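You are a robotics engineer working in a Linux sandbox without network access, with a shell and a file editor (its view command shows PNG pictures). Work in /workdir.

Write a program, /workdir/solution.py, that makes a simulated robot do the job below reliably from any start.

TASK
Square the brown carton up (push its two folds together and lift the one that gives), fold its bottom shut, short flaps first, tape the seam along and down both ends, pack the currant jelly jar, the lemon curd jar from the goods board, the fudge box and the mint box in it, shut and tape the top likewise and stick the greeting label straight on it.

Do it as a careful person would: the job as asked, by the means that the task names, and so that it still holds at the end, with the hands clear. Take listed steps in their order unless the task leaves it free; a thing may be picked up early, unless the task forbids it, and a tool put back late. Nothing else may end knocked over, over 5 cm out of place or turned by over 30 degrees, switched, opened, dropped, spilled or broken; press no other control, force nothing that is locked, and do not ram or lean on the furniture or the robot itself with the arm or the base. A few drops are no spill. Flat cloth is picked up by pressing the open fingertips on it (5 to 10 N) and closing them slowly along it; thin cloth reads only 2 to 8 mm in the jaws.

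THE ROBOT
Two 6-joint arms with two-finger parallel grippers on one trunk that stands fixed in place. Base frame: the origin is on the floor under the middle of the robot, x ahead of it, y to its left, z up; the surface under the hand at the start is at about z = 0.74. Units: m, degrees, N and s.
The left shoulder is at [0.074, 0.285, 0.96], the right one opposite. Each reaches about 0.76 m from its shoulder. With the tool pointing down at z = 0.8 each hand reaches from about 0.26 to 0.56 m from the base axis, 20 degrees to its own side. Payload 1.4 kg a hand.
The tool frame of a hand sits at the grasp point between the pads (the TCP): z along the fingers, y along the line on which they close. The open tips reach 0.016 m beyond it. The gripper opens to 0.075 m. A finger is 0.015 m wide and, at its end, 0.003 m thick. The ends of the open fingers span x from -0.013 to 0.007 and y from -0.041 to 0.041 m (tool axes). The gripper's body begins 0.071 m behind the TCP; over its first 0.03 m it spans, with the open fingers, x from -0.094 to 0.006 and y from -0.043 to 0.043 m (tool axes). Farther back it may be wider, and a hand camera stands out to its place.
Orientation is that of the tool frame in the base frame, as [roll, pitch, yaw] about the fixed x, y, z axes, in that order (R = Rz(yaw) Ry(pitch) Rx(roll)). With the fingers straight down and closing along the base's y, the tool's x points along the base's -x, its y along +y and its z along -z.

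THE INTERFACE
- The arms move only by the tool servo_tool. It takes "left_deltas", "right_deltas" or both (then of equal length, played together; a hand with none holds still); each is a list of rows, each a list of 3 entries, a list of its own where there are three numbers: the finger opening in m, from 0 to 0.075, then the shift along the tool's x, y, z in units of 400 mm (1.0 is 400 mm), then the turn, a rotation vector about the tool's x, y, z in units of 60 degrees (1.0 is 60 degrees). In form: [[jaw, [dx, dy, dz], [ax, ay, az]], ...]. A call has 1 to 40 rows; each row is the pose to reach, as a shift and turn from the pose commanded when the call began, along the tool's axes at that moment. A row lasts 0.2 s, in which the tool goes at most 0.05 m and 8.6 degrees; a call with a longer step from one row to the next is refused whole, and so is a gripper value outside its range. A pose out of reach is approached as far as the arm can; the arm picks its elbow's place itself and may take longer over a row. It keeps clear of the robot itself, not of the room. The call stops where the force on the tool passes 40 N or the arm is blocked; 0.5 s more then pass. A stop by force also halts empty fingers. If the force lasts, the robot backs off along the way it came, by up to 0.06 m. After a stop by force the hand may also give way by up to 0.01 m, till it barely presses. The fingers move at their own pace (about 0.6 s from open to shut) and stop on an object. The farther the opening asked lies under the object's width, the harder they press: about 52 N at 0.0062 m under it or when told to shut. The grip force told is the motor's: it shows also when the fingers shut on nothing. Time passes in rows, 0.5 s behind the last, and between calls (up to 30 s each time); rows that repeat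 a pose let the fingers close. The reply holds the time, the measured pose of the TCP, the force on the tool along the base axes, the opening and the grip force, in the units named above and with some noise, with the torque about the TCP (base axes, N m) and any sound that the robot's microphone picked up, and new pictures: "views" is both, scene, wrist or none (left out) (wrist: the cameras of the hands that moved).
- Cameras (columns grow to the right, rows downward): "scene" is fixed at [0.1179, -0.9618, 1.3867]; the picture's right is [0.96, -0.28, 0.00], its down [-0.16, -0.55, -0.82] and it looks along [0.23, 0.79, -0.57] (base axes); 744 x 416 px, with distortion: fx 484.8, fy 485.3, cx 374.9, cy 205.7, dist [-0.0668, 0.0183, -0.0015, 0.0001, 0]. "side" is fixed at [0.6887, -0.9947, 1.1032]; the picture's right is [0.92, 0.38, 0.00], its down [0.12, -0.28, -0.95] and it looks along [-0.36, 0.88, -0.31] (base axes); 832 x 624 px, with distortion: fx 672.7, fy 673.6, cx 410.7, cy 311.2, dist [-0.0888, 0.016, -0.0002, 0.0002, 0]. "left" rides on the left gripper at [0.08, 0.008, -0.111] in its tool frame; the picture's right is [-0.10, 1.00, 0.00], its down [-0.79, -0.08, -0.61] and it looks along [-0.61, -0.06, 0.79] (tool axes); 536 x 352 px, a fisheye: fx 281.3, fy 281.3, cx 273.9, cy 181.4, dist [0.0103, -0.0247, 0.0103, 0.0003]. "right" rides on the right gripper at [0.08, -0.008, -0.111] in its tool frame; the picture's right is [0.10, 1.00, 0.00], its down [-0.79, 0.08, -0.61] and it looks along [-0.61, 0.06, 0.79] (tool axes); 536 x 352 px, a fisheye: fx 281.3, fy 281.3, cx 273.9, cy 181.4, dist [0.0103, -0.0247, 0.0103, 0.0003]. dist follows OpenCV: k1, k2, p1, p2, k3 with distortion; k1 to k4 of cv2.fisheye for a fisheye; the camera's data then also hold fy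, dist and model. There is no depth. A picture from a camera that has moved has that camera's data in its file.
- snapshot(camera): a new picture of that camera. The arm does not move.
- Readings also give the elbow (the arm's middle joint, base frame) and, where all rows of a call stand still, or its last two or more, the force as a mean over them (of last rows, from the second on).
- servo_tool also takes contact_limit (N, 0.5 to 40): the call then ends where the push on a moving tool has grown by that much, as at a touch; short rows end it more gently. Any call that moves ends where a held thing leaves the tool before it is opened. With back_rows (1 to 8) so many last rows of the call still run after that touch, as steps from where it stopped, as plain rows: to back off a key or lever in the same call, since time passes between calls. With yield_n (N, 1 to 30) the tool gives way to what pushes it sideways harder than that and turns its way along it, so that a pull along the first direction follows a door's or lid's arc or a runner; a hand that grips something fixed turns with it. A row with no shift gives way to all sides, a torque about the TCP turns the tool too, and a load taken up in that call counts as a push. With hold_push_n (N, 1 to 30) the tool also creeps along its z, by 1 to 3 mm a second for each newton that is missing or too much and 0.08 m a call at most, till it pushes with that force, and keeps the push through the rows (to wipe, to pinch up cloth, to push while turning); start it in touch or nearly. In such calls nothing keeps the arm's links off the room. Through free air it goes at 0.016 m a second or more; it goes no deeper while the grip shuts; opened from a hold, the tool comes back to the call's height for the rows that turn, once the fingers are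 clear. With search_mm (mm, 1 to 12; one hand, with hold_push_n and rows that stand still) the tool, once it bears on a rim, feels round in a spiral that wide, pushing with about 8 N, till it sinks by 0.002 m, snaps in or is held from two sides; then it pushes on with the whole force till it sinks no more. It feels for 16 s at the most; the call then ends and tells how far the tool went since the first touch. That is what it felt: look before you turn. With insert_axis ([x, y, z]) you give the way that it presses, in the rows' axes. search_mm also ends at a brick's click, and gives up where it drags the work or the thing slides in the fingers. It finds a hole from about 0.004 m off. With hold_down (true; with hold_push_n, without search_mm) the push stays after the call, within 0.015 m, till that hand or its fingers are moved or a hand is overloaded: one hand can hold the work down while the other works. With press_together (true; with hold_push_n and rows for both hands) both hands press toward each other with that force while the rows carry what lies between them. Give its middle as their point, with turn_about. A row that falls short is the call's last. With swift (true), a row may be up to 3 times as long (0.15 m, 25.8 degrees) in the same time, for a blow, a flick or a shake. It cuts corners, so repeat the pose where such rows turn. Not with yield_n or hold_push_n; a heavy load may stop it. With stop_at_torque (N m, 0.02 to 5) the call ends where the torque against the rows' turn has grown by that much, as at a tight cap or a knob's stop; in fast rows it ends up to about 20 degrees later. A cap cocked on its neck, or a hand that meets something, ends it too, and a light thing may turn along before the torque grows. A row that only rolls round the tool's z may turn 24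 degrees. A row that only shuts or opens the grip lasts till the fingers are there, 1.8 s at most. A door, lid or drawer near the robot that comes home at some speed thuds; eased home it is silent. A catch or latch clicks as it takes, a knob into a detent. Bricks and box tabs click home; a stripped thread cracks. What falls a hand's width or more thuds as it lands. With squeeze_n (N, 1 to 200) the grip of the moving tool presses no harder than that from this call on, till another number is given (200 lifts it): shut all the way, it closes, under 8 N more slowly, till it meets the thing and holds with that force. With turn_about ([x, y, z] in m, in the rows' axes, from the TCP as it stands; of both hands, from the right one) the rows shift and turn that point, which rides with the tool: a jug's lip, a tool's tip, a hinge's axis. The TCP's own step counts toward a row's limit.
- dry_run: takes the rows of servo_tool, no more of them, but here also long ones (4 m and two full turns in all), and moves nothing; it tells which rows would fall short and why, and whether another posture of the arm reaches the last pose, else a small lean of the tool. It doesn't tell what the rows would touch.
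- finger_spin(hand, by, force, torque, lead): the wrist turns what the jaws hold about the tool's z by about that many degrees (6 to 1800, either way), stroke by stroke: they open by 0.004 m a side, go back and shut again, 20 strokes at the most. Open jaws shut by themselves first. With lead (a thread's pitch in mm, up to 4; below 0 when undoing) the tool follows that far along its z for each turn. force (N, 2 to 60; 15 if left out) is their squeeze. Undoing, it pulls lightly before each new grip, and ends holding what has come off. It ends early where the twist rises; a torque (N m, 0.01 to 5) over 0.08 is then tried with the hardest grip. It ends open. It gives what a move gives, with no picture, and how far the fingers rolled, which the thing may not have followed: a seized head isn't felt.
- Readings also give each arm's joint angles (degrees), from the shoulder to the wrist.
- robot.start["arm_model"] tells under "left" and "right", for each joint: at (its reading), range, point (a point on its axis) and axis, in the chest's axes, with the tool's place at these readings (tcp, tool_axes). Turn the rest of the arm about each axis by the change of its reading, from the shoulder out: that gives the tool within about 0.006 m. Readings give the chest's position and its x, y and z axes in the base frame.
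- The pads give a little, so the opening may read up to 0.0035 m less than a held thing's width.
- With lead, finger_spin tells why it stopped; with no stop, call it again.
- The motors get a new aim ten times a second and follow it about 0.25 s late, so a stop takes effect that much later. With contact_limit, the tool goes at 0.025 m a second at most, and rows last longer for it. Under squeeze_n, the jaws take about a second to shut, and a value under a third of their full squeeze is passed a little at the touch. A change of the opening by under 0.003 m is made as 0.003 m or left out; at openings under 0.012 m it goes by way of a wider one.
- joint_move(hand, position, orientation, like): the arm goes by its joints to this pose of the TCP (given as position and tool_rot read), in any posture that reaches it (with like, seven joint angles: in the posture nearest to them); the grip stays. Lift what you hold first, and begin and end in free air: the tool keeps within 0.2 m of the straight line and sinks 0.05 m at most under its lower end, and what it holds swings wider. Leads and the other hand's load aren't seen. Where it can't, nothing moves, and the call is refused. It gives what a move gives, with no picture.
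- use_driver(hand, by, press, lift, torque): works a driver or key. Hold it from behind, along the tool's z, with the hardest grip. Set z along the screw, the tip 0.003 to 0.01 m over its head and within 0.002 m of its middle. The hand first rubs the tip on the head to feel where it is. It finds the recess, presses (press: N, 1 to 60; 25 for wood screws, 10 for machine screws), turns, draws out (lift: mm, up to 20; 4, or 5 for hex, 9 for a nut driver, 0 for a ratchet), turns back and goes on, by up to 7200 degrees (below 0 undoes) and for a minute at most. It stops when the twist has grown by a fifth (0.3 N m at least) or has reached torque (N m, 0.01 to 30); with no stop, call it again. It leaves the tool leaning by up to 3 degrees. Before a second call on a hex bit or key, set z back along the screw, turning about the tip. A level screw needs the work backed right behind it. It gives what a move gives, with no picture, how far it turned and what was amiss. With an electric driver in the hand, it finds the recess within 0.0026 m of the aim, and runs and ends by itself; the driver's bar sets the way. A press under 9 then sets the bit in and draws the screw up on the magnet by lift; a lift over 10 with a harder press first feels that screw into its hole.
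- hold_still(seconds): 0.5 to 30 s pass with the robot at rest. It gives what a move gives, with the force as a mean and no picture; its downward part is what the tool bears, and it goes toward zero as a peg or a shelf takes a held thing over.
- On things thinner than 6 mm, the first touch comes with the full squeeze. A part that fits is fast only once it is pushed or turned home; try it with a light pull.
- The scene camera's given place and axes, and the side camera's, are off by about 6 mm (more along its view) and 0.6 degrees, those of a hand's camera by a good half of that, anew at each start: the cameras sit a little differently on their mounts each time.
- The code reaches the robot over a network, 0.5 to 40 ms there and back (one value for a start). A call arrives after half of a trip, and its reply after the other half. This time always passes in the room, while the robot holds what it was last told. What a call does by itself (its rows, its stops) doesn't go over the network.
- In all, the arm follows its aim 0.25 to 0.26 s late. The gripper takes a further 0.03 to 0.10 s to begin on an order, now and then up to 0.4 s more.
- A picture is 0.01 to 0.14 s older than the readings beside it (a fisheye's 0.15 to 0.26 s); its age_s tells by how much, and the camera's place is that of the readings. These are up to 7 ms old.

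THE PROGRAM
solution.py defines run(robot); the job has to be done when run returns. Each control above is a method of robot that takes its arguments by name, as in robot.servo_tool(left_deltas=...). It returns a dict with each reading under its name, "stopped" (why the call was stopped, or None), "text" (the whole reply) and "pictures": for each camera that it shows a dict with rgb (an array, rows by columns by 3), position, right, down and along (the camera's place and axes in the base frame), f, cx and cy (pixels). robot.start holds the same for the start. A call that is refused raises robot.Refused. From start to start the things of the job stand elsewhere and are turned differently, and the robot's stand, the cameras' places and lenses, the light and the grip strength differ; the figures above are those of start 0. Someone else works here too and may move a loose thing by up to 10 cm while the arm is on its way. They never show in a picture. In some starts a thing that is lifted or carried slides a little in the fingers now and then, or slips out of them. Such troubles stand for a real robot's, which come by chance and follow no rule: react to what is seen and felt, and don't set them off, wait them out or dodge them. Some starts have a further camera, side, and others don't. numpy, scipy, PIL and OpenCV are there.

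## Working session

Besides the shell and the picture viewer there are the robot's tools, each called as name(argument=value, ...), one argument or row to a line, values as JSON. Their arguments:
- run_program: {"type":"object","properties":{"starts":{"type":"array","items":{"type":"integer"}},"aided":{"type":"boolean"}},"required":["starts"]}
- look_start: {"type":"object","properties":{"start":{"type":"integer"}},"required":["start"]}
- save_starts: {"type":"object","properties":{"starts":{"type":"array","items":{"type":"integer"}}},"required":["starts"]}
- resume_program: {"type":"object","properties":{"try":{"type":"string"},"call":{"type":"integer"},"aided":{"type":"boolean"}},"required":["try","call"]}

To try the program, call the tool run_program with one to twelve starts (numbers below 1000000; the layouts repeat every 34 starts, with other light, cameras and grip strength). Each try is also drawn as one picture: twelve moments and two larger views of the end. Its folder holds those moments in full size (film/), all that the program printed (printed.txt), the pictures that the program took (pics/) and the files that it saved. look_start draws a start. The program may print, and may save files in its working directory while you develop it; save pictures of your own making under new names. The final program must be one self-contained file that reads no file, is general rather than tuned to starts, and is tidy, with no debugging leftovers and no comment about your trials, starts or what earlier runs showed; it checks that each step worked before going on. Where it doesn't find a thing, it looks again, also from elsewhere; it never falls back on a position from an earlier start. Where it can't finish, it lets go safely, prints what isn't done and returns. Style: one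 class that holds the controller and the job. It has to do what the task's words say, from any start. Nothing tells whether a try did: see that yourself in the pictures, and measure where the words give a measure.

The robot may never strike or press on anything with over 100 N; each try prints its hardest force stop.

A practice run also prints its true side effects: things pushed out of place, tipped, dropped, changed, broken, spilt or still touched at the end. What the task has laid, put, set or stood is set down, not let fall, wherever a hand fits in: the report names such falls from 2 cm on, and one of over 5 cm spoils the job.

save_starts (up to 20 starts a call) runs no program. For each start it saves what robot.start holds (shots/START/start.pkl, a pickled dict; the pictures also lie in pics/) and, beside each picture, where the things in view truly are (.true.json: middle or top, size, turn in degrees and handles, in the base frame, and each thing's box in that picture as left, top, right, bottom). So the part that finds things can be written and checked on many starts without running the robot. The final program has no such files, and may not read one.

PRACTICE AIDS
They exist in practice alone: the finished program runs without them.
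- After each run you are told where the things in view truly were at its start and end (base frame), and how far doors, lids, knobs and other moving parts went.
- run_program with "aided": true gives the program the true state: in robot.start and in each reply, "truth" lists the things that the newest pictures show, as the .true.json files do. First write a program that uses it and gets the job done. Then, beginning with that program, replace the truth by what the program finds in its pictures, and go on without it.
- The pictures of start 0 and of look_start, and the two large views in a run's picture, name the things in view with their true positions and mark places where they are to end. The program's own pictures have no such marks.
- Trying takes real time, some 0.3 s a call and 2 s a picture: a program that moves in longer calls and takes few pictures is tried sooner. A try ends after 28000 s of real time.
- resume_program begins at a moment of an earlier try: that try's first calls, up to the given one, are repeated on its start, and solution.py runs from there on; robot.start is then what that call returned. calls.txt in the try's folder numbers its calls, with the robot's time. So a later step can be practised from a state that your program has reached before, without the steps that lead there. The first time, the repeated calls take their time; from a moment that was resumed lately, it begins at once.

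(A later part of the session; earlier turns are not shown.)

View /workdir/runs/095_start90/film.png

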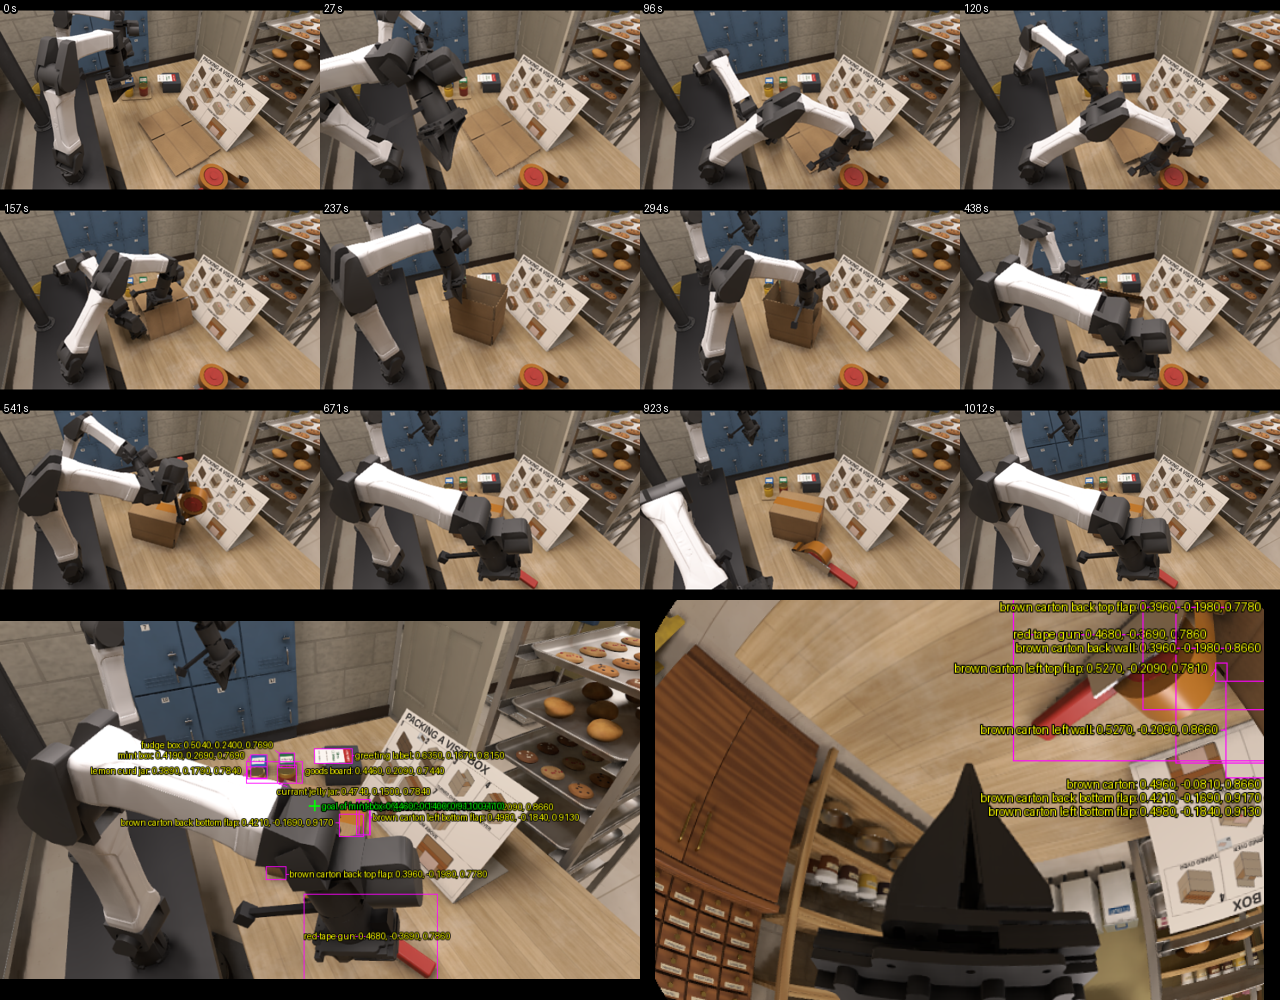

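```bash
cd /workdir && cat dev/mont.py; ls runs/095_start90/pics | grep png | tr '\n' ' '; sed -n 225,300p runs/095_start90/calls.txt | tr '\n' ';'; ls -la --time-style=full-iso runs/095_start*/printed.txt runs/095_start*/pics/000* 2>/dev/null | head -20
```

```text
import sys,cv2,numpy as np
def mont(files,cols,out,scale=1.0,labels=None):
    ims=[cv2.imread(f) if isinstance(f,str) else f for f in files]
    ims=[cv2.resize(i,None,fx=scale,fy=scale,interpolation=cv2.INTER_AREA if scale<1 else cv2.INTER_CUBIC) for i in ims]
    h=max(i.shape[0] for i in ims);w=max(i.shape[1] for i in ims)
    rows=(len(ims)+cols-1)//cols
    M=np.zeros((rows*h,cols*w,3),np.uint8)
    for k,i in enumerate(ims):
        r,c=divmod(k,cols); M[r*h:r*h+i.shape[0],c*w:c*w+i.shape[1]]=i
        t=labels[k] if labels else (files[k].replace('/pics','').split('/')[-2][-8:]+'/'+files[k].split('/')[-1][:-4] if isinstance(files[k],str) else str(k))
        cv2.putText(M,t,(c*w+3,r*h+14),0,0.45,(0,0,0),3);cv2.putText(M,t,(c*w+3,r*h+14),0,0.45,(0,255,255),1)
    cv2.imwrite(out,M)
if __name__=='__main__':
    mont(sys.argv[4:],int(sys.argv[2]),sys.argv[1],float(sys.argv[3]))
000_left.png 000_right.png 000_scene.png 000_side.png 005_left.png 006_right.png 008_left.png 009_right.png 012_left.png 013_right.png 015_left.png 016_right.png 019_left.png 020_right.png 023_left.png 024_right.png 026_left.png 027_right.png 030_left.png 031_right.png 033_left.png 034_right.png 045_right.png 048_left.png 060_left.png 061_right.png 076_left.png 078_right.png 089_left.png 090_right.png 110_left.png 113_right.png 128_right.png 130_left.png 144_right.png 146_left.png 165_right.png 167_left.png 185_right.png 187_left.png 207_left.png 209_right.png 228_left.png 230_right.png 234_right.png 245_right.png 249_right.png 255_right.png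 269_right.png 290_right.png 305_right.png 322_right.png 333_right.png 336_left.png 339_right.png 341_right.png 343_right.png 345_right.png 347_right.png 356_right.png 358_left.png 361_right.png 363_right.png 365_right.png 367_right.png 369_right.png 378_right.png 380_left.png 383_right.png 385_right.png 387_right.png 389_right.png 392_right.png 400_right.png 402_left.png 405_right.png 407_right.png 409_right.png 412_right.png 414_right.png 422_right.png 424_left.png 427_right.png 429_right.png 431_right.png 434_right.png 436_right.png 444_right.png 446_left.png 449_right.png 451_right.png 453_right.png 456_right.png 458_right.png 466_right.png 468_left.png 471_right.png 473_right.png 475_right.png 477_right.png 479_right.png 488_right.png 490_left.png 493_right.png 495_right.png 497_right.png 499_right.png 501_right.png 510_right.png 512_left.png 515_right.png 517_right.png 519_right.png 521_right.png 523_right.png 225 514.8 s servo_tool;226 519.0 s servo_tool;227 520.5 s servo_tool;228 522.5 s servo_tool;229 523.6 s servo_tool;230 524.8 s servo_tool;231 526.8 s servo_tool;232 526.9 s snapshot;233 527.8 s servo_tool;234 530.9 s servo_tool;235 532.3 s servo_tool;236 533.4 s servo_tool;237 534.8 s servo_tool;238 536.5 s servo_tool;239 538.1 s servo_tool;240 539.7 s servo_tool;241 541.2 s servo_tool;242 542.8 s servo_tool;243 544.4 s servo_tool;244 545.9 s servo_tool;245 547.5 s servo_tool;246 549.0 s servo_tool;247 550.6 s servo_tool;248 552.0 s servo_tool;249 553.3 s servo_tool;250 555.3 s servo_tool;251 557.3 s servo_tool;252 557.3 s snapshot;253 558.7 s servo_tool;254 560.7 s servo_tool;255 562.6 s servo_tool;256 563.8 s servo_tool;257 565.4 s servo_tool;258 566.9 s servo_tool;259 573.6 s servo_tool;260 580.1 s servo_tool;261 581.7 s servo_tool;262 583.7 s servo_tool;263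 584.8 s servo_tool;264 586.0 s servo_tool;265 587.4 s servo_tool;266 587.4 s snapshot;267 589.0 s servo_tool;268 590.1 s servo_tool;269 591.7 s servo_tool;270 593.2 s servo_tool;271 594.8 s servo_tool;272 596.5 s servo_tool;273 598.0 s servo_tool;274 599.6 s servo_tool;275 601.1 s servo_tool;276 603.7 s servo_tool;277 605.3 s servo_tool;278 606.6 s servo_tool;279 607.8 s servo_tool;280 610.5 s servo_tool;281 613.9 s servo_tool;282 614.0 s snapshot;283 620.9 s servo_tool;284 621.7 s joint_move;285 622.4 s joint_move;286 623.8 s servo_tool;287 624.5 s servo_tool;288 625.9 s servo_tool;289 626.7 s servo_tool;290 627.5 s servo_tool;291 629.6 s servo_tool;292 632.3 s servo_tool;293 632.3 s snapshot;294 637.3 s servo_tool;295 637.3 s snapshot;296 642.4 s servo_tool;297 645.0 s servo_tool;298 645.0 s snapshot;299 649.5 s servo_tool;300 649.6 s snapshot;-rw-r--r-- 1 agent agent    276 1970-01-01 00:00:00.000000000 +0000 runs/095_start122/pics/000_left.json
-rw-r--r-- 1 agent agent 265701 1970-01-01 00:00:00.000000000 +0000 runs/095_start122/pics/000_left.png
-rw-r--r-- 1 agent agent    274 1970-01-01 00:00:00.000000000 +0000 runs/095_start122/pics/000_right.json
-rw-r--r-- 1 agent agent 252173 1970-01-01 00:00:00.000000000 +0000 runs/095_start122/pics/000_right.png
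-rw-r--r-- 1 agent agent    277 1970-01-01 00:00:00.000000000 +0000 runs/095_start122/pics/000_scene.json
-rw-r--r-- 1 agent agent 455298 1970-01-01 00:00:00.000000000 +0000 runs/095_start122/pics/000_scene.png
-rw-r--r-- 1 agent agent    277 1970-01-01 00:00:00.000000000 +0000 runs/095_start122/pics/000_side.json
-rw-r--r-- 1 agent agent 706912 1970-01-01 00:00:00.000000000 +0000 runs/095_start122/pics/000_side.png
-rw-r--r-- 1 agent agent     42 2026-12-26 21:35:53.997283769 +0000 runs/095_start122/printed.txt
-rw-r--r-- 1 agent agent    274 1970-01-01 00:00:00.000000000 +0000 runs/095_start90/pics/000_left.json
-rw-r--r-- 1 agent agent 255716 1970-01-01 00:00:00.000000000 +0000 runs/095_start90/pics/000_left.png
-rw-r--r-- 1 agent agent    274 1970-01-01 00:00:00.000000000 +0000 runs/095_start90/pics/000_right.json
-rw-r--r-- 1 agent agent 288724 1970-01-01 00:00:00.000000000 +0000 runs/095_start90/pics/000_right.png
-rw-r--r-- 1 agent agent    277 1970-01-01 00:00:00.000000000 +0000 runs/095_start90/pics/000_scene.json
-rw-r--r-- 1 agent agent 480207 1970-01-01 00:00:00.000000000 +0000 runs/095_start90/pics/000_scene.png
-rw-r--r-- 1 agent agent    278 1970-01-01 00:00:00.000000000 +0000 runs/095_start90/pics/000_side.json
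-rw-r--r-- 1 agent agent 824877 1970-01-01 00:00:00.000000000 +0000 runs/095_start90/pics/000_side.png
-rw-r--r-- 1 agent agent    902 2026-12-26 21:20:31.989325175 +0000 runs/095_start90/printed.txt
-rw-r--r-- 1 agent agent    274 1970-01-01 00:00:00.000000000 +0000 runs/095_start91/pics/000_left.json
-rw-r--r-- 1 agent agent 259976 1970-01-01 00:00:00.000000000 +0000 runs/095_start91/pics/000_left.png
```

View /workdir/runs/095_start90/film/10_923s.png

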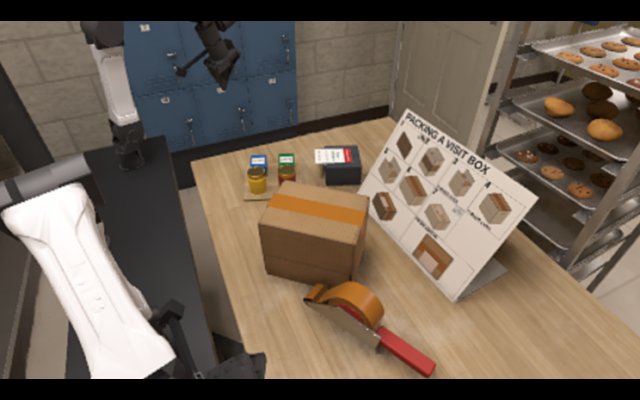

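```bash
cd /workdir && sed -n 100,400p src/50_fit.py; cat src/55_scene.py
```

```text
        """The edges that all pictures agree on at a level grid of points."""
        total, weights = 0, 0.5
        for view in views:
            rgb, seen = self.resample(view, points)
            steep = unit(view.frame[:3, 3] - points)[..., 2]
            weight = cv2.erode(np.float32(seen * np.clip(3 * steep - 1, 0, 1)), np.ones((5, 5)))[..., None]
            if weight.any():
                tones = cv2.GaussianBlur(self.tones(rgb) * np.float32([1.5, 1.5, 1]), (0, 0), 0.7)
                slopes = cv2.Sobel(tones, -1, 0, 1) + np.complex64(1j) * cv2.Sobel(tones, -1, 1, 0)
                total = total + weight * slopes / np.hypot(np.linalg.norm(slopes, axis=-1, keepdims=True), 0.15)
                weights = weights + weight
        return self.edge_field(total / weights + np.zeros(points.shape), 0.03)

    def likely_places(self, views, parts, frame, reach, turns):
        """Frames within reach of a given one at which a shape's top outline is seen, the likeliest first."""
        points, ways = self.outline(self.posed(parts, frame), 0.002)
        top = (points[:, 2] > points[:, 2].max() - 0.013) & (np.abs(ways[:, 2]) < 0.2)
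        top &= self.in_sight(frame[:3, 3] + 50 * UP, points, self.posed(parts, frame))
        level, points, ways = points[top, 2].mean(), (points[top] - frame[:3, 3]) @ [1, 1j, 0], ways[top] @ [1, 1j, 0]
        step = max(0.002, np.abs(points).max() / 65)
        half = int(np.abs(points).max() / step) + 3
        far = np.broadcast_to(reach, 2) + half * step
        grid = self.grid(pose(np.r_[frame[:2, 3], level]), (-far[0], far[0]), (-far[1], far[1]), step)
        field = cv2.GaussianBlur(self.level_field(views, grid), (0, 0), 0.8)
        angles = np.arange(-turns, turns + 0.01, 2.5 * np.degrees(1 / half))
        scores = []
        for turn in np.exp(1j * np.radians(angles)):
            at, across = points * turn / step + half * (1 + 1j), -(ways * turn) ** 2 / len(points)
            pattern = np.zeros((2 * half + 1, 2 * half + 1, 2), np.float32)
            np.add.at(pattern, tuple(np.rint([at.real, at.imag]).astype(int)), np.c_[across.real, across.imag])
            scores.append(cv2.matchTemplate(field, pattern, cv2.TM_CCORR))
        best, which = np.max(scores, 0), np.argmax(scores, 0)
        peaks = sorted(zip(*np.nonzero(best >= cv2.dilate(best, np.ones((9, 9))))), key=lambda at: -best[at])[:25]
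        return [(pose(np.r_[grid[i + half, j + half, :2], frame[2, 3]], spin(2, angles[which[i, j]]) @ frame[:3, :3]),
                 best[i, j]) for i, j in peaks]

    def hue_share(self, views, frame, hues):
        """For each point of a frame that should have a hue and is in view: the share of pictures that agree."""
        shares = []
        for hue, point in hues:
            points, agree = self.grid(pose(place(frame, point)), (-0.005, 0.006), (-0.005, 0.006), 0.005), [[0] * 3]
            for view in views:
                rgb, seen = self.resample(view, points)
                agree.append((self.tones(rgb[seen]) - self.wood[view.name]) @ HUES[hue] > 1)
            shares += [np.concatenate(agree).mean()] * (sum(map(len, agree)) > 3)
        return shares or [0.0 if hues else 1.0]

    # ------------------------------------------------------------------ the things on the table

    def parts(self, name):
        return list(self.plates(self.shear, self.bends).values()) if name == "carton" else self.shapes[name][0]

    def forget(self, name):
        """A thing that is in the hand, or gone, is no obstacle."""
        self.obstacles = {key: box for key, box in self.obstacles.items() if not key.startswith(name)}

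    def note(self, name, frame):
        """Record where a thing stands."""
        self.forget(name)
        self.at[name] = frame
        parts = self.plates(self.shear, self.bends) if name == "carton" else dict(enumerate(self.parts(name)))
        if name == "tape gun":
            parts["frame"] = block(pose([0.06, -0.035, 0.029], spin(2, -25)), [0.12, 0.05, 0.058])
        if name == "label":
            self.obstacles["feeder"] = block(frame @ pose([0.0255, 0, 0.037]), [0.118, 0.12, 0.074])
        self.obstacles.update(zip((f"{name} {key}" for key in parts), self.posed(parts.values(), frame)))

    def is_over(self, frame, name):
        """Whether a frame stands over the goods board, or over the upright carton."""
        size = [LENGTH, WIDTH, 1] if name == "carton" else [0.18, 0.18, 1]
        return bool(self.distance(frame[:3, 3], block(self.at[name], size)) < 0)

    def grounded(self, name, frame):
        """A thing's frame set level on what lies below it."""
        raised = name in GOODS and (self.is_over(frame, "goods board") or self.is_over(frame, "carton"))
        return pose(np.r_[frame[:2, 3], TABLE + BOARD * raised], spin(2, heading(frame[:3, 0])))

    def search(self, views, name, frame, reach):
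        """The places within reach of a frame where the pictures may show a thing, the likeliest first."""
        parts, hues, period = self.shapes.get(name, (self.parts(name), [], 360))
        lying = parts is LYING_JAR
        places = self.likely_places(views, LYING_PLAN if lying else parts, frame, reach, period / 2)
        if lying or name == "label":
            places = [(at @ pose([0, y, 0], spin(2, turn)), score) for at, score in places
                      for y in ((0, -0.012, 0.012) if lying else [0]) for turn in (0, 180)]
        taken = [at[:2, 3] for other, at in self.at.items() if other not in (name, "carton", "goods board")]
        rated = [(score ** 2 * min(share + 0.1, 0.4), at) for at, score in places
                 if all(np.linalg.norm(at[:2, 3] - spot) > 0.045 for spot in taken)
                 for share in [min(self.hue_share(views, at, hues))] if share > 0.1]
        return [at for _, at in sorted(rated, key=lambda pair: -pair[0])]

    def rate(self, views, name, frame, reach):
        """A thing's best frame near a given one, and how well its edges and hues fit there."""
        parts, hues, period = self.shapes.get(name, (self.parts(name), [], 360))
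        found = [self.match(views, name, parts, frame, far, 500 * far * (period > 0)) for far in (reach, 2.5 * reach)]
        frame, fit = max(found, key=lambda pair: pair[1])
        return frame, fit - 0.22 * (max(self.hue_share(views, frame, hues)) <= 0.1)

    def is_plain(self, name):
        """Whether a thing, as it lies, shows long clear edges from close by, so that a better fit is asked of it."""
        return name.endswith(("box", "gun")) or self.lies(name)

    def confirm(self, views, name, frame, reach=0.012):
        """A thing's exact frame if it plainly stands near the given one, else None."""
        frame, fit = self.rate(views, name, frame, reach)
        return frame if fit - 0.25 * self.is_plain(name) > LIKELY else None

    def discover(self, views, name, frame, reach):
        """Look for a thing within reach of a frame, lying in any way that it can; says whether it is found."""
        found = [(None, LIKELY, self.shapes[name])]
        for shape in (SHAPES[name], *TIPPED.get(name, ())):
            self.shapes[name] = shape
            for at in self.search(views, name, frame, reach)[:10 if self.lies(name) else 3]:
                at, fit = self.rate(views, name, self.grounded(name, at), 0.008)
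                found.append((at, fit - 0.25 * self.is_plain(name), shape))
        frame, _, self.shapes[name] = max(found, key=lambda entry: entry[1])
        if frame is not None:
            self.note(name, frame)
        return frame is not None

    def take_stock(self, views, points):
        """Find the table's edge, the leaflet and all the things of the job."""
        wood = self.grid(pose(TABLE * UP), (0.35, 0.65), (-0.6, 0.3), 0.01)
        for hand in HANDS:
            samples = [self.resample(view, wood) for view in views if view.name == hand]
            self.wood[hand] = np.median(np.vstack([self.tones(rgb[seen]) for rgb, seen in samples]), 0)
        nearest = np.sort(points[self.on_table(points, True), 0])[2]
        rim = self.grid(pose(TABLE * UP), (nearest - 0.07, nearest + 0.03), (-0.6, 0.2), 0.003)
        self.edge = rim[self.level_field(views, rim)[2:-6, :, 0].mean(1).argmax() + 2, 0, 0]
        self.obstacles["table"] = brick([self.edge + 0.5, 0, TABLE - 0.1], [1.0, 2.0, 0.2])
        self.note_leaflet(points)
        for name in ("tape gun", "label", "fudge box", "mint box", "currant jelly jar", "lemon curd jar", "carton"):
            start = pose([0.5, -0.15, TABLE + BOARD * (name in GOODS)])
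            if name == "carton":
                start = self.lying(start)
            for spot in (None, (0.4, 0.15), (0.4, -0.4), (0.6, 0.1), (0.55, -0.25), (0.3, -0.1)):
                if spot:
                    views = views + [self.lookout("left" if spot[1] > -0.15 else "right", np.r_[spot, TABLE])]
                places = self.search(views, name, start, (0.35, 0.6))
                frame, fit = self.rate(views, name, places[0], 0.005) if places else (None, 0)
                if fit > LIKELY:
                    self.note(name, frame)
                    break
            else:
                raise RuntimeError(f"the {name} is not found")
        middle = pose(np.r_[np.mean([self.at[name][:2, 3] for name in GOODS], 0), TABLE], self.at["mint box"][:3, :3])
        self.note("goods board", self.match(views, "goods board", self.parts("goods board"), middle, 0.008, 3)[0])

    def note_leaflet(self, points):
        """The leaflet is the largest leaning plane among the points above the table."""
        points = points[(np.abs(points - [0.75, -0.3, TABLE + 0.17]) < [0.3, 0.4, 0.15]).all(1)]
        if len(points) < 30:
            return
        a, b, c = points[np.random.default_rng(0).integers(len(points), size=(3, 500))]
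        normals = unit(np.cross(b - a, c - a) + 1e-9 * UP)
        inside = (np.abs(((points - a[:, None]) * normals[:, None]).sum(-1)) < 0.003) & (np.abs(normals[:, 2:]) < 0.8)
        points = points[inside[inside.sum(1).argmax()]]
        normal = np.linalg.svd(points - points.mean(0))[2][2]
        face = pose(points.mean(0), aim(normal * np.sign(normal[2]), UP))
        low, high = np.percentile(place(inverse(face), points)[:, 1], [3, 97])
        middle = [(TABLE + 0.12 - face[2, 3]) / face[2, 0], (low + high) / 2, -0.05]
        self.obstacles["leaflet"] = block(face @ pose(middle), [0.38, max(high - low + 0.12, 0.47), 0.1])

    def lookout(self, hand, target, distance=0.3, steepness=60, earlier=(), dip=20):
        """Take a picture of a point from a clear posture, as unlike the earlier ones as can be."""
        azimuth = heading(target - self.base[hand])
        axes = attitude(*np.meshgrid(azimuth + np.arange(-75, 76, 15), np.arange(-45, 61, 15),
                                     np.arange(-120, 121, 30))).reshape(-1, 3, 3)
        sight = np.tile(axes @ spin(1, -dip)[:, 2], (2, 1))
        away = np.repeat([distance, 1.25 * distance], len(axes))
        eyes = target - away[:, None] * sight
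        tools = pose(eyes - np.tile(axes @ self.mount[hand][:3, 3], (2, 1)), np.tile(axes, (2, 1, 1)))
        effort = np.abs(self.solve(hand, tools)[0] - self.goal[hand]).max(1)
        cost = (np.degrees(np.arcsin(-sight[:, 2])) - steepness) ** 2 / 40000 + 0.1 * (away - distance) + 0.004 * effort
        for view in earlier:
            cost = cost + 0.05 * np.maximum(sight @ unit(target - view.frame[:3, 3]) - 0.6, 0)
        best = self.choose(hand, tools[:, None], cost, enough=0.045, jaw=0)[0]
        self.go(hand, tools[best], 0, hold=2)
        return self.snap(hand)

    def locate(self, name, hand, steepness=60):
        """Look a thing up afresh; it may have been moved, or have fallen."""
        views, last = [], self.at[name]
        self.rest(MATE[hand])
        for attempt in range(5):
            spot = last[:3, 3] + 0.04 * UP - (0.04 * last[:3, 0] if name == "tape gun" else 0)
            views.append(self.lookout(hand, spot, 0.25 + 0.05 * min(attempt, 2), steepness, views))
            frame = None if self.fallen else self.confirm(views, name, last)
            if frame is not None:
                self.note(name, frame)
            if frame is not None or attempt and self.discover(views, name, last, 0.1 + 0.03 * attempt):
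                return self.at[name]
        raise RuntimeError(f"the {name} is not found again")

    def reach_for(self, name, plan, jaw, back):
        """Bring an open hand just short of a thing and look that it is still there: the plan, made exact."""
        for attempt in range(4):
            frame, chosen = self.at[name], plan()
            hand, near = chosen.hand, backed(frame @ chosen.grip, back)
            self.make_way(hand, near)
            self.go(hand, near, jaw)
            self.settle(hand)
            seen = self.confirm([self.snap(hand)], name, frame, 0.008)
            if seen is not None:
                self.note(name, seen)
                if np.abs(seen - frame)[:2, 3].max() > 0.005:
                    self.line(**{hand: backed(seen @ chosen.grip, back)}, speed=0.06)
                return chosen
            if np.abs(self.locate(name, hand) - frame)[:2, 3].max() < 0.005 and attempt:
                self.go(hand, near, jaw)
                self.settle(hand)
                return chosen
        raise RuntimeError(f"the {name} is not where the hand looks for it")
```

```bash
cd /workdir; echo; grep -H -i "slipped" runs/08[4-9]_*/printed.txt runs/09*_*/printed.txt | cut -c1-200; ls -la --time-style=full-iso runs/095_start*/printed.txt
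```

```text
runs/084_start39/printed.txt:[705] 1540s TROUBLE putting the tape gun back Unfinished('the tape gun has slipped out of the right hand') ['return_gun:2021', 'move_gun:1847', 'put_down:1836', 'go:626', 
runs/084_start42/printed.txt:[385] 896s TROUBLE packing the lemon curd jar Unfinished('the lemon curd jar has slipped out of the right hand') ['<lambda>:2293', 'pack:2202', 'lower_in:2163', 'go:626', 
runs/084_start43/printed.txt:[411] 938s TROUBLE packing the mint box Unfinished('the mint box has slipped out of the right hand') ['<lambda>:2293', 'pack:2202', 'lower_in:2163', 'go:626', 'sweep:615',
runs/085_start44/printed.txt:[76] 160s FAILED currant jelly jar Unfinished('the currant jelly jar has slipped out of the right hand') ['one:45', 'pack:2239', 'lift:1856', 'line:600', 'play:75', 'play:
runs/086_start52/printed.txt:[370] 848s TROUBLE packing the lemon curd jar Unfinished('the lemon curd jar has slipped out of the right hand') ['<lambda>:2343', 'pack:2248', 'lift:1865', 'line:603', 'p
runs/086_start52/printed.txt:[453] 1035s TROUBLE packing the mint box Unfinished('the mint box has slipped out of the left hand') ['<lambda>:2343', 'pack:2248', 'lift:1865', 'line:603', 'play:75', 'pl
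runs/086_start68/printed.txt:[187] 468s TROUBLE taping its bottom Unfinished('the tape gun has slipped out of the right hand') ['<lambda>:2341', 'tape:2046', 'take_gun:1826', 'lift:1865', 'line:603', 
runs/086_start78/printed.txt:[326] 773s TROUBLE packing the currant jelly jar Unfinished('the currant jelly jar has slipped out of the right hand') ['<lambda>:2343', 'pack:2248', 'lift:1865', 'line:60
runs/087_start71/printed.txt:[365] 850s TROUBLE packing the lemon curd jar RuntimeError('the lemon curd jar has slipped out of the right hand') ['<lambda>:2365', 'pack:2270', 'lift:1872', 'line:609', 
runs/092_start82/printed.txt:[366] 829s TROUBLE packing the fudge box RuntimeError('the fudge box has slipped out of the right hand') ['<lambda>:2390', 'pack:2299', 'lower_in:2260', 'go:650', 'sweep:6
runs/092_start84/printed.txt:[694] 1515s TROUBLE putting the tape gun back RuntimeError('the tape gun has slipped out of the right hand') ['return_gun:2095', 'move_gun:1910', 'take_gun:1854', 'lift:18
runs/095_start90/printed.txt:Trouble in taping its bottom: the tape gun has slipped out of the right hand.
runs/095_start92/printed.txt:Trouble in taping its bottom: the tape gun has slipped out of the right hand.
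-rw-r--r-- 1 agent agent  42 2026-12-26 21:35:53.997283769 +0000 runs/095_start122/printed.txt
-rw-r--r-- 1 agent agent 902 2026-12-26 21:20:31.989325175 +0000 runs/095_start90/printed.txt
-rw-r--r-- 1 agent agent  42 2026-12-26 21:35:29.973284847 +0000 runs/095_start91/printed.txt
-rw-r--r-- 1 agent agent 475 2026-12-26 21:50:17.202930709 +0000 runs/095_start92/printed.txt
```

```bash
cd /workdir && cat src/20_move.py
```

```text
    # ------------------------------------------------------------------ motion

    def strain(self, hand, q):
        """How far the command has to lead a hand to make its forces; over 1, the arm might be taken for blocked."""
        shift = np.linalg.norm(self.jacobian(hand, q)[:3] @ (self.burden(hand, q) / JOINT_STIFFNESS))
        force = np.linalg.norm(sum(force for force, _ in self.forces(hand)))
        return (shift - LEAD_PER_NEWTON * force) / self.greatest_lead

    def command(self, hand, q):
        """The pose to send so that the soft arm comes to rest at the true joint angles q."""
        lead = self.burden(hand, q) / JOINT_STIFFNESS / max(1, self.strain(hand, q))
        q = q - self.offset[hand] - self.give(hand, q) + self.trim[hand] + JOINT_LAG * self.sense[hand] + lead
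        q = np.clip(q, JOINT_RANGE[:, 0] + 0.01, JOINT_RANGE[:, 1] - 0.01)
        return inverse(self.stand[hand]) @ self.forward(hand, q)

    def play(self, paths, hold=0, push=None, **options):
        """Run joint paths of equal length, a row for each entry; False if the robot stopped short.

        push gives for each hand the force (N) that it is to exert by the end, or a list of forces along the way.
        """
        rows = {}
        for hand, path in paths.items():
            rows[hand], last = [], self.goal[hand]
            forces = np.vstack([self.push[hand], (push or {}).get(hand, self.push[hand])])
            for k, q in enumerate(list(path) + [path[-1]] * hold):
                at = (len(forces) - 1) * (k + 1) / len(path)
                self.push[hand] = np.array([np.interp(at, np.arange(len(forces)), part) for part in forces.T])
                self.sense[hand] = np.clip(self.sense[hand] + (q - last) / JOINT_LAG, -1, 1)
                rows[hand].append(self.command(hand, q))
                last = q
        if not self.send(rows, **options):
            return False
        for hand, path in paths.items():
            self.goal[hand] = path[-1]
        return True

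    def send(self, rows, last_jaw=None, **options):
        """Run rows of commanded poses; with last_jaw the fingers change their opening only at the end."""
        rows = self.thinned(rows)
        count = len(next(iter(rows.values())))
        size = -(-count // -(-count // 40))
        for first in range(0, count, size):
            deltas = {}
            for hand, poses in rows.items():
                local = inverse(self.sent[hand]) @ np.array(poses[first:first + size])
                deltas[hand + "_deltas"] = []
                for k, step in enumerate(local, first):
                    if last_jaw is not None and k >= count - 3:
                        self.jaw[hand] = last_jaw
                    shift, turn = step[:3, 3] / 0.4, np.degrees(rotvec(step[:3, :3])) / 60
                    deltas[hand + "_deltas"].append([float(self.jaw[hand]), shift.tolist(), turn.tolist()])
            self.reply = self.robot.servo_tool(**deltas, **options)
            for line in re.findall("heard: (.*)", self.reply["text"]):
                self.sounds += re.findall("[a-z]+", line)
            for hand in (h for h in HANDS if self.load[h] is not None):
                if (self.width(hand) < 0.6 * self.load[hand].width - 0.0005
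                        or f"({hand} hand): the held thing left" in str(self.reply["stopped"])):
                    self.lose(hand)
            if "blocked" in str(self.reply["stopped"]) and max(self.strain(h, self.goal[h]) for h in rows) > 0.9:
                self.greatest_lead = max(0.9 * self.greatest_lead, 0.7 * GREATEST_LEAD)
            if self.reply["stopped"] or "out of reach" in self.reply["text"]:
                self.resync(HANDS if self.reply["stopped"] else rows)
                return False
            for hand in rows:
                self.sent[hand] = rows[hand][first:first + size][-1]
        return True

    def lose(self, hand):
        """A thing has slipped out of a hand: it is to be looked for below."""
        load, self.load[hand] = self.load[hand], None
        frame = self.tool(hand) @ load.frame
        self.resync(HANDS)
        self.fallen = load.name, hand
        self.note(load.name, self.resting(frame) if load.name == "carton" else self.grounded(load.name, frame))
        raise RuntimeError(f"the {load.name} has slipped out of the {hand} hand")

    def thinned(self, rows):
        """The same rows with more put in wherever a step is longer than the robot takes."""
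        out = {hand: [] for hand in rows}
        last = {hand: self.sent[hand] for hand in rows}
        for step in zip(*rows.values()):
            step = dict(zip(rows, step))
            count = max(self.row_count(last[hand], step[hand], 0.245, 42) for hand in rows)
            for hand in rows:
                out[hand] += [blend(last[hand], step[hand], (i + 1) / count) for i in range(count)]
            last = step
        return out

    @staticmethod
    def row_count(a, b, speed, turn_speed):
        shift = np.linalg.norm(b[:3, 3] - a[:3, 3]) / speed
        turn = np.degrees(np.linalg.norm(rotvec(b[:3, :3] @ a[:3, :3].T))) / turn_speed
        return max(1, int(np.ceil(max(shift, turn) / 0.2 - 1e-6)))

    def resync(self, hands):
        """After a stop the robot's aim is unknown: set it anew where the arms have come to rest."""
        for hand in hands:
            self.push[hand], self.trim[hand], self.sense[hand] = np.zeros(3), np.zeros(6), np.zeros(6)
            self.goal[hand] = self.joints(hand)
            anew = self.sent[hand] = self.command(hand, self.goal[hand])
            angles = Rotation.from_matrix(anew[:3, :3]).as_euler("xyz", degrees=True).tolist()
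            try:
                self.reply = self.robot.joint_move(hand=hand, position=anew[:3, 3].tolist(), orientation=angles,
                                                   like=list(self.reply[hand + "_joint angles"]))
            except self.robot.Refused:
                self.sent[hand] = self.read_pose(hand)

    def line(self, left=None, right=None, speed=0.1, turn_speed=35, **options):
        """Move through tool poses in straight pieces; given both, the hands keep in step."""
        stops = {h: np.reshape(p, (-1, 4, 4)) for h, p in zip(HANDS, (left, right)) if p is not None}
        paths, last = {h: [] for h in stops}, {h: self.aimed(h) for h in stops}
        for step in zip(*stops.values()):
            step = dict(zip(stops, step))
            count = max(self.row_count(last[h], step[h], speed, turn_speed) for h in stops)
            for h in stops:
                q, margin = self.solve(h, np.array([blend(last[h], step[h], (i + 1) / count) for i in range(count)]))
                if margin.min() < -6:
                    raise RuntimeError(f"a place is out of the {h} arm's reach")
                paths[h] += list(q)
            last = step
        return self.play(paths, **options)

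    @staticmethod
    def feasible(plan, what):
        if plan.worth < -0.05:
            raise RuntimeError(f"the arms cannot {what}")
        return plan

    def sweep(self, corners, speed=0.22, **options):
        """Move one or both arms through joint-space corners."""
        paths = {}
        for hand, points in corners.items():
            q = np.vstack([np.linspace(a, b, 30)[1:] for a, b in zip(points, points[1:])])
            q = np.vstack([points[0], q])
            tools = self.forward(hand, q)
            shift = np.linalg.norm(np.diff(tools[:, :3, 3], axis=0), axis=1) / speed
            turn = np.linalg.norm(rotvec(tools[1:, :3, :3] @ np.swapaxes(tools[:-1, :3, :3], 1, 2)), axis=1) / 0.68
            paths[hand] = (q, np.r_[0, np.cumsum(np.maximum(shift, turn) + 1e-9)])
        count = int(max(clock[-1] for _, clock in paths.values()) / 0.2) + 1
        return self.play({hand: np.array([np.interp(np.linspace(0, clock[-1], count + 1)[1:], clock, q[:, j])
                                          for j in range(6)]).T for hand, (q, clock) in paths.items()}, **options)

    def go(self, hand, tool, jaw=None, speed=0.22, hold=0, **options):
        """Bring a hand to a pose by a way that keeps clear of all obstacles."""
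        target, margin = self.solve(hand, tool)
        if margin < -2:
            raise RuntimeError(f"a place is out of the {hand} arm's reach")
        widest = self.jaw[hand] if jaw is None else max(jaw, self.jaw[hand])
        corners = self.route(hand, target, jaw=widest, **options)
        self.trim[hand] = np.zeros(6)
        if not self.sweep({hand: corners}, speed, hold=2 if jaw not in (None, self.jaw[hand]) else hold, last_jaw=jaw):
            raise RuntimeError(f"the {hand} arm was stopped on its way")

    def settle(self, *hands, within=0.002, tries=2):
        """Shake the joints' friction out of free hands until they stand where they were asked to."""
        for attempt in range(tries):
            off = [h for h in hands if np.linalg.norm(self.miss(h)) > within]
            if not off:
                return
            rows = {}
            for hand in off:
                self.trim[hand] += 0.6 * (self.goal[hand] - self.joints(hand)) * (attempt > 0)
                way = np.where(self.sense[hand] < 0, -1, 1)
                self.sense[hand] = np.zeros(6)
                rows[hand] = [self.command(hand, self.goal[hand] - size * way * JOINT_LAG)
                              for size in (2.3, -2.3, 1.8, -1.5, 1.2, -1.0, 0)]
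            self.send(rows)

    def lean(self, rows=4, **push):
        """Let standing hands exert forces."""
        return self.play({hand: [self.goal[hand]] * rows for hand in push}, push=push)

    def miss(self, hand):
        """How far the point that bears on the work stands from where it was asked to."""
        return place(self.tool(hand), self.bearing[hand]) - place(self.aimed(hand), self.bearing[hand])

    def grip(self, hand, jaw, rows=4, **options):
        self.jaw[hand] = jaw
        self.play({hand: [self.goal[hand]]}, hold=rows - 1, **options)
        return self.width(hand)

    def rest(self, *hands):
        """Take hands out of the way, high on their own sides."""
        for hand in hands:
            self.go(hand, self.forward(hand, np.radians(REST[hand])))

    def make_way(self, hand, tools):
        """Send the other arm to rest if it stands near poses that this one is to take."""
        if self.apart(hand, *self.arm_balls(hand, self.solve(hand, tools)[0])).min() < 0.06:
            self.rest(MATE[hand])

    def point(self, hand, local=TIP * UP):
        """Where a point of the tool is now."""
        return place(self.tool(hand), local)
```

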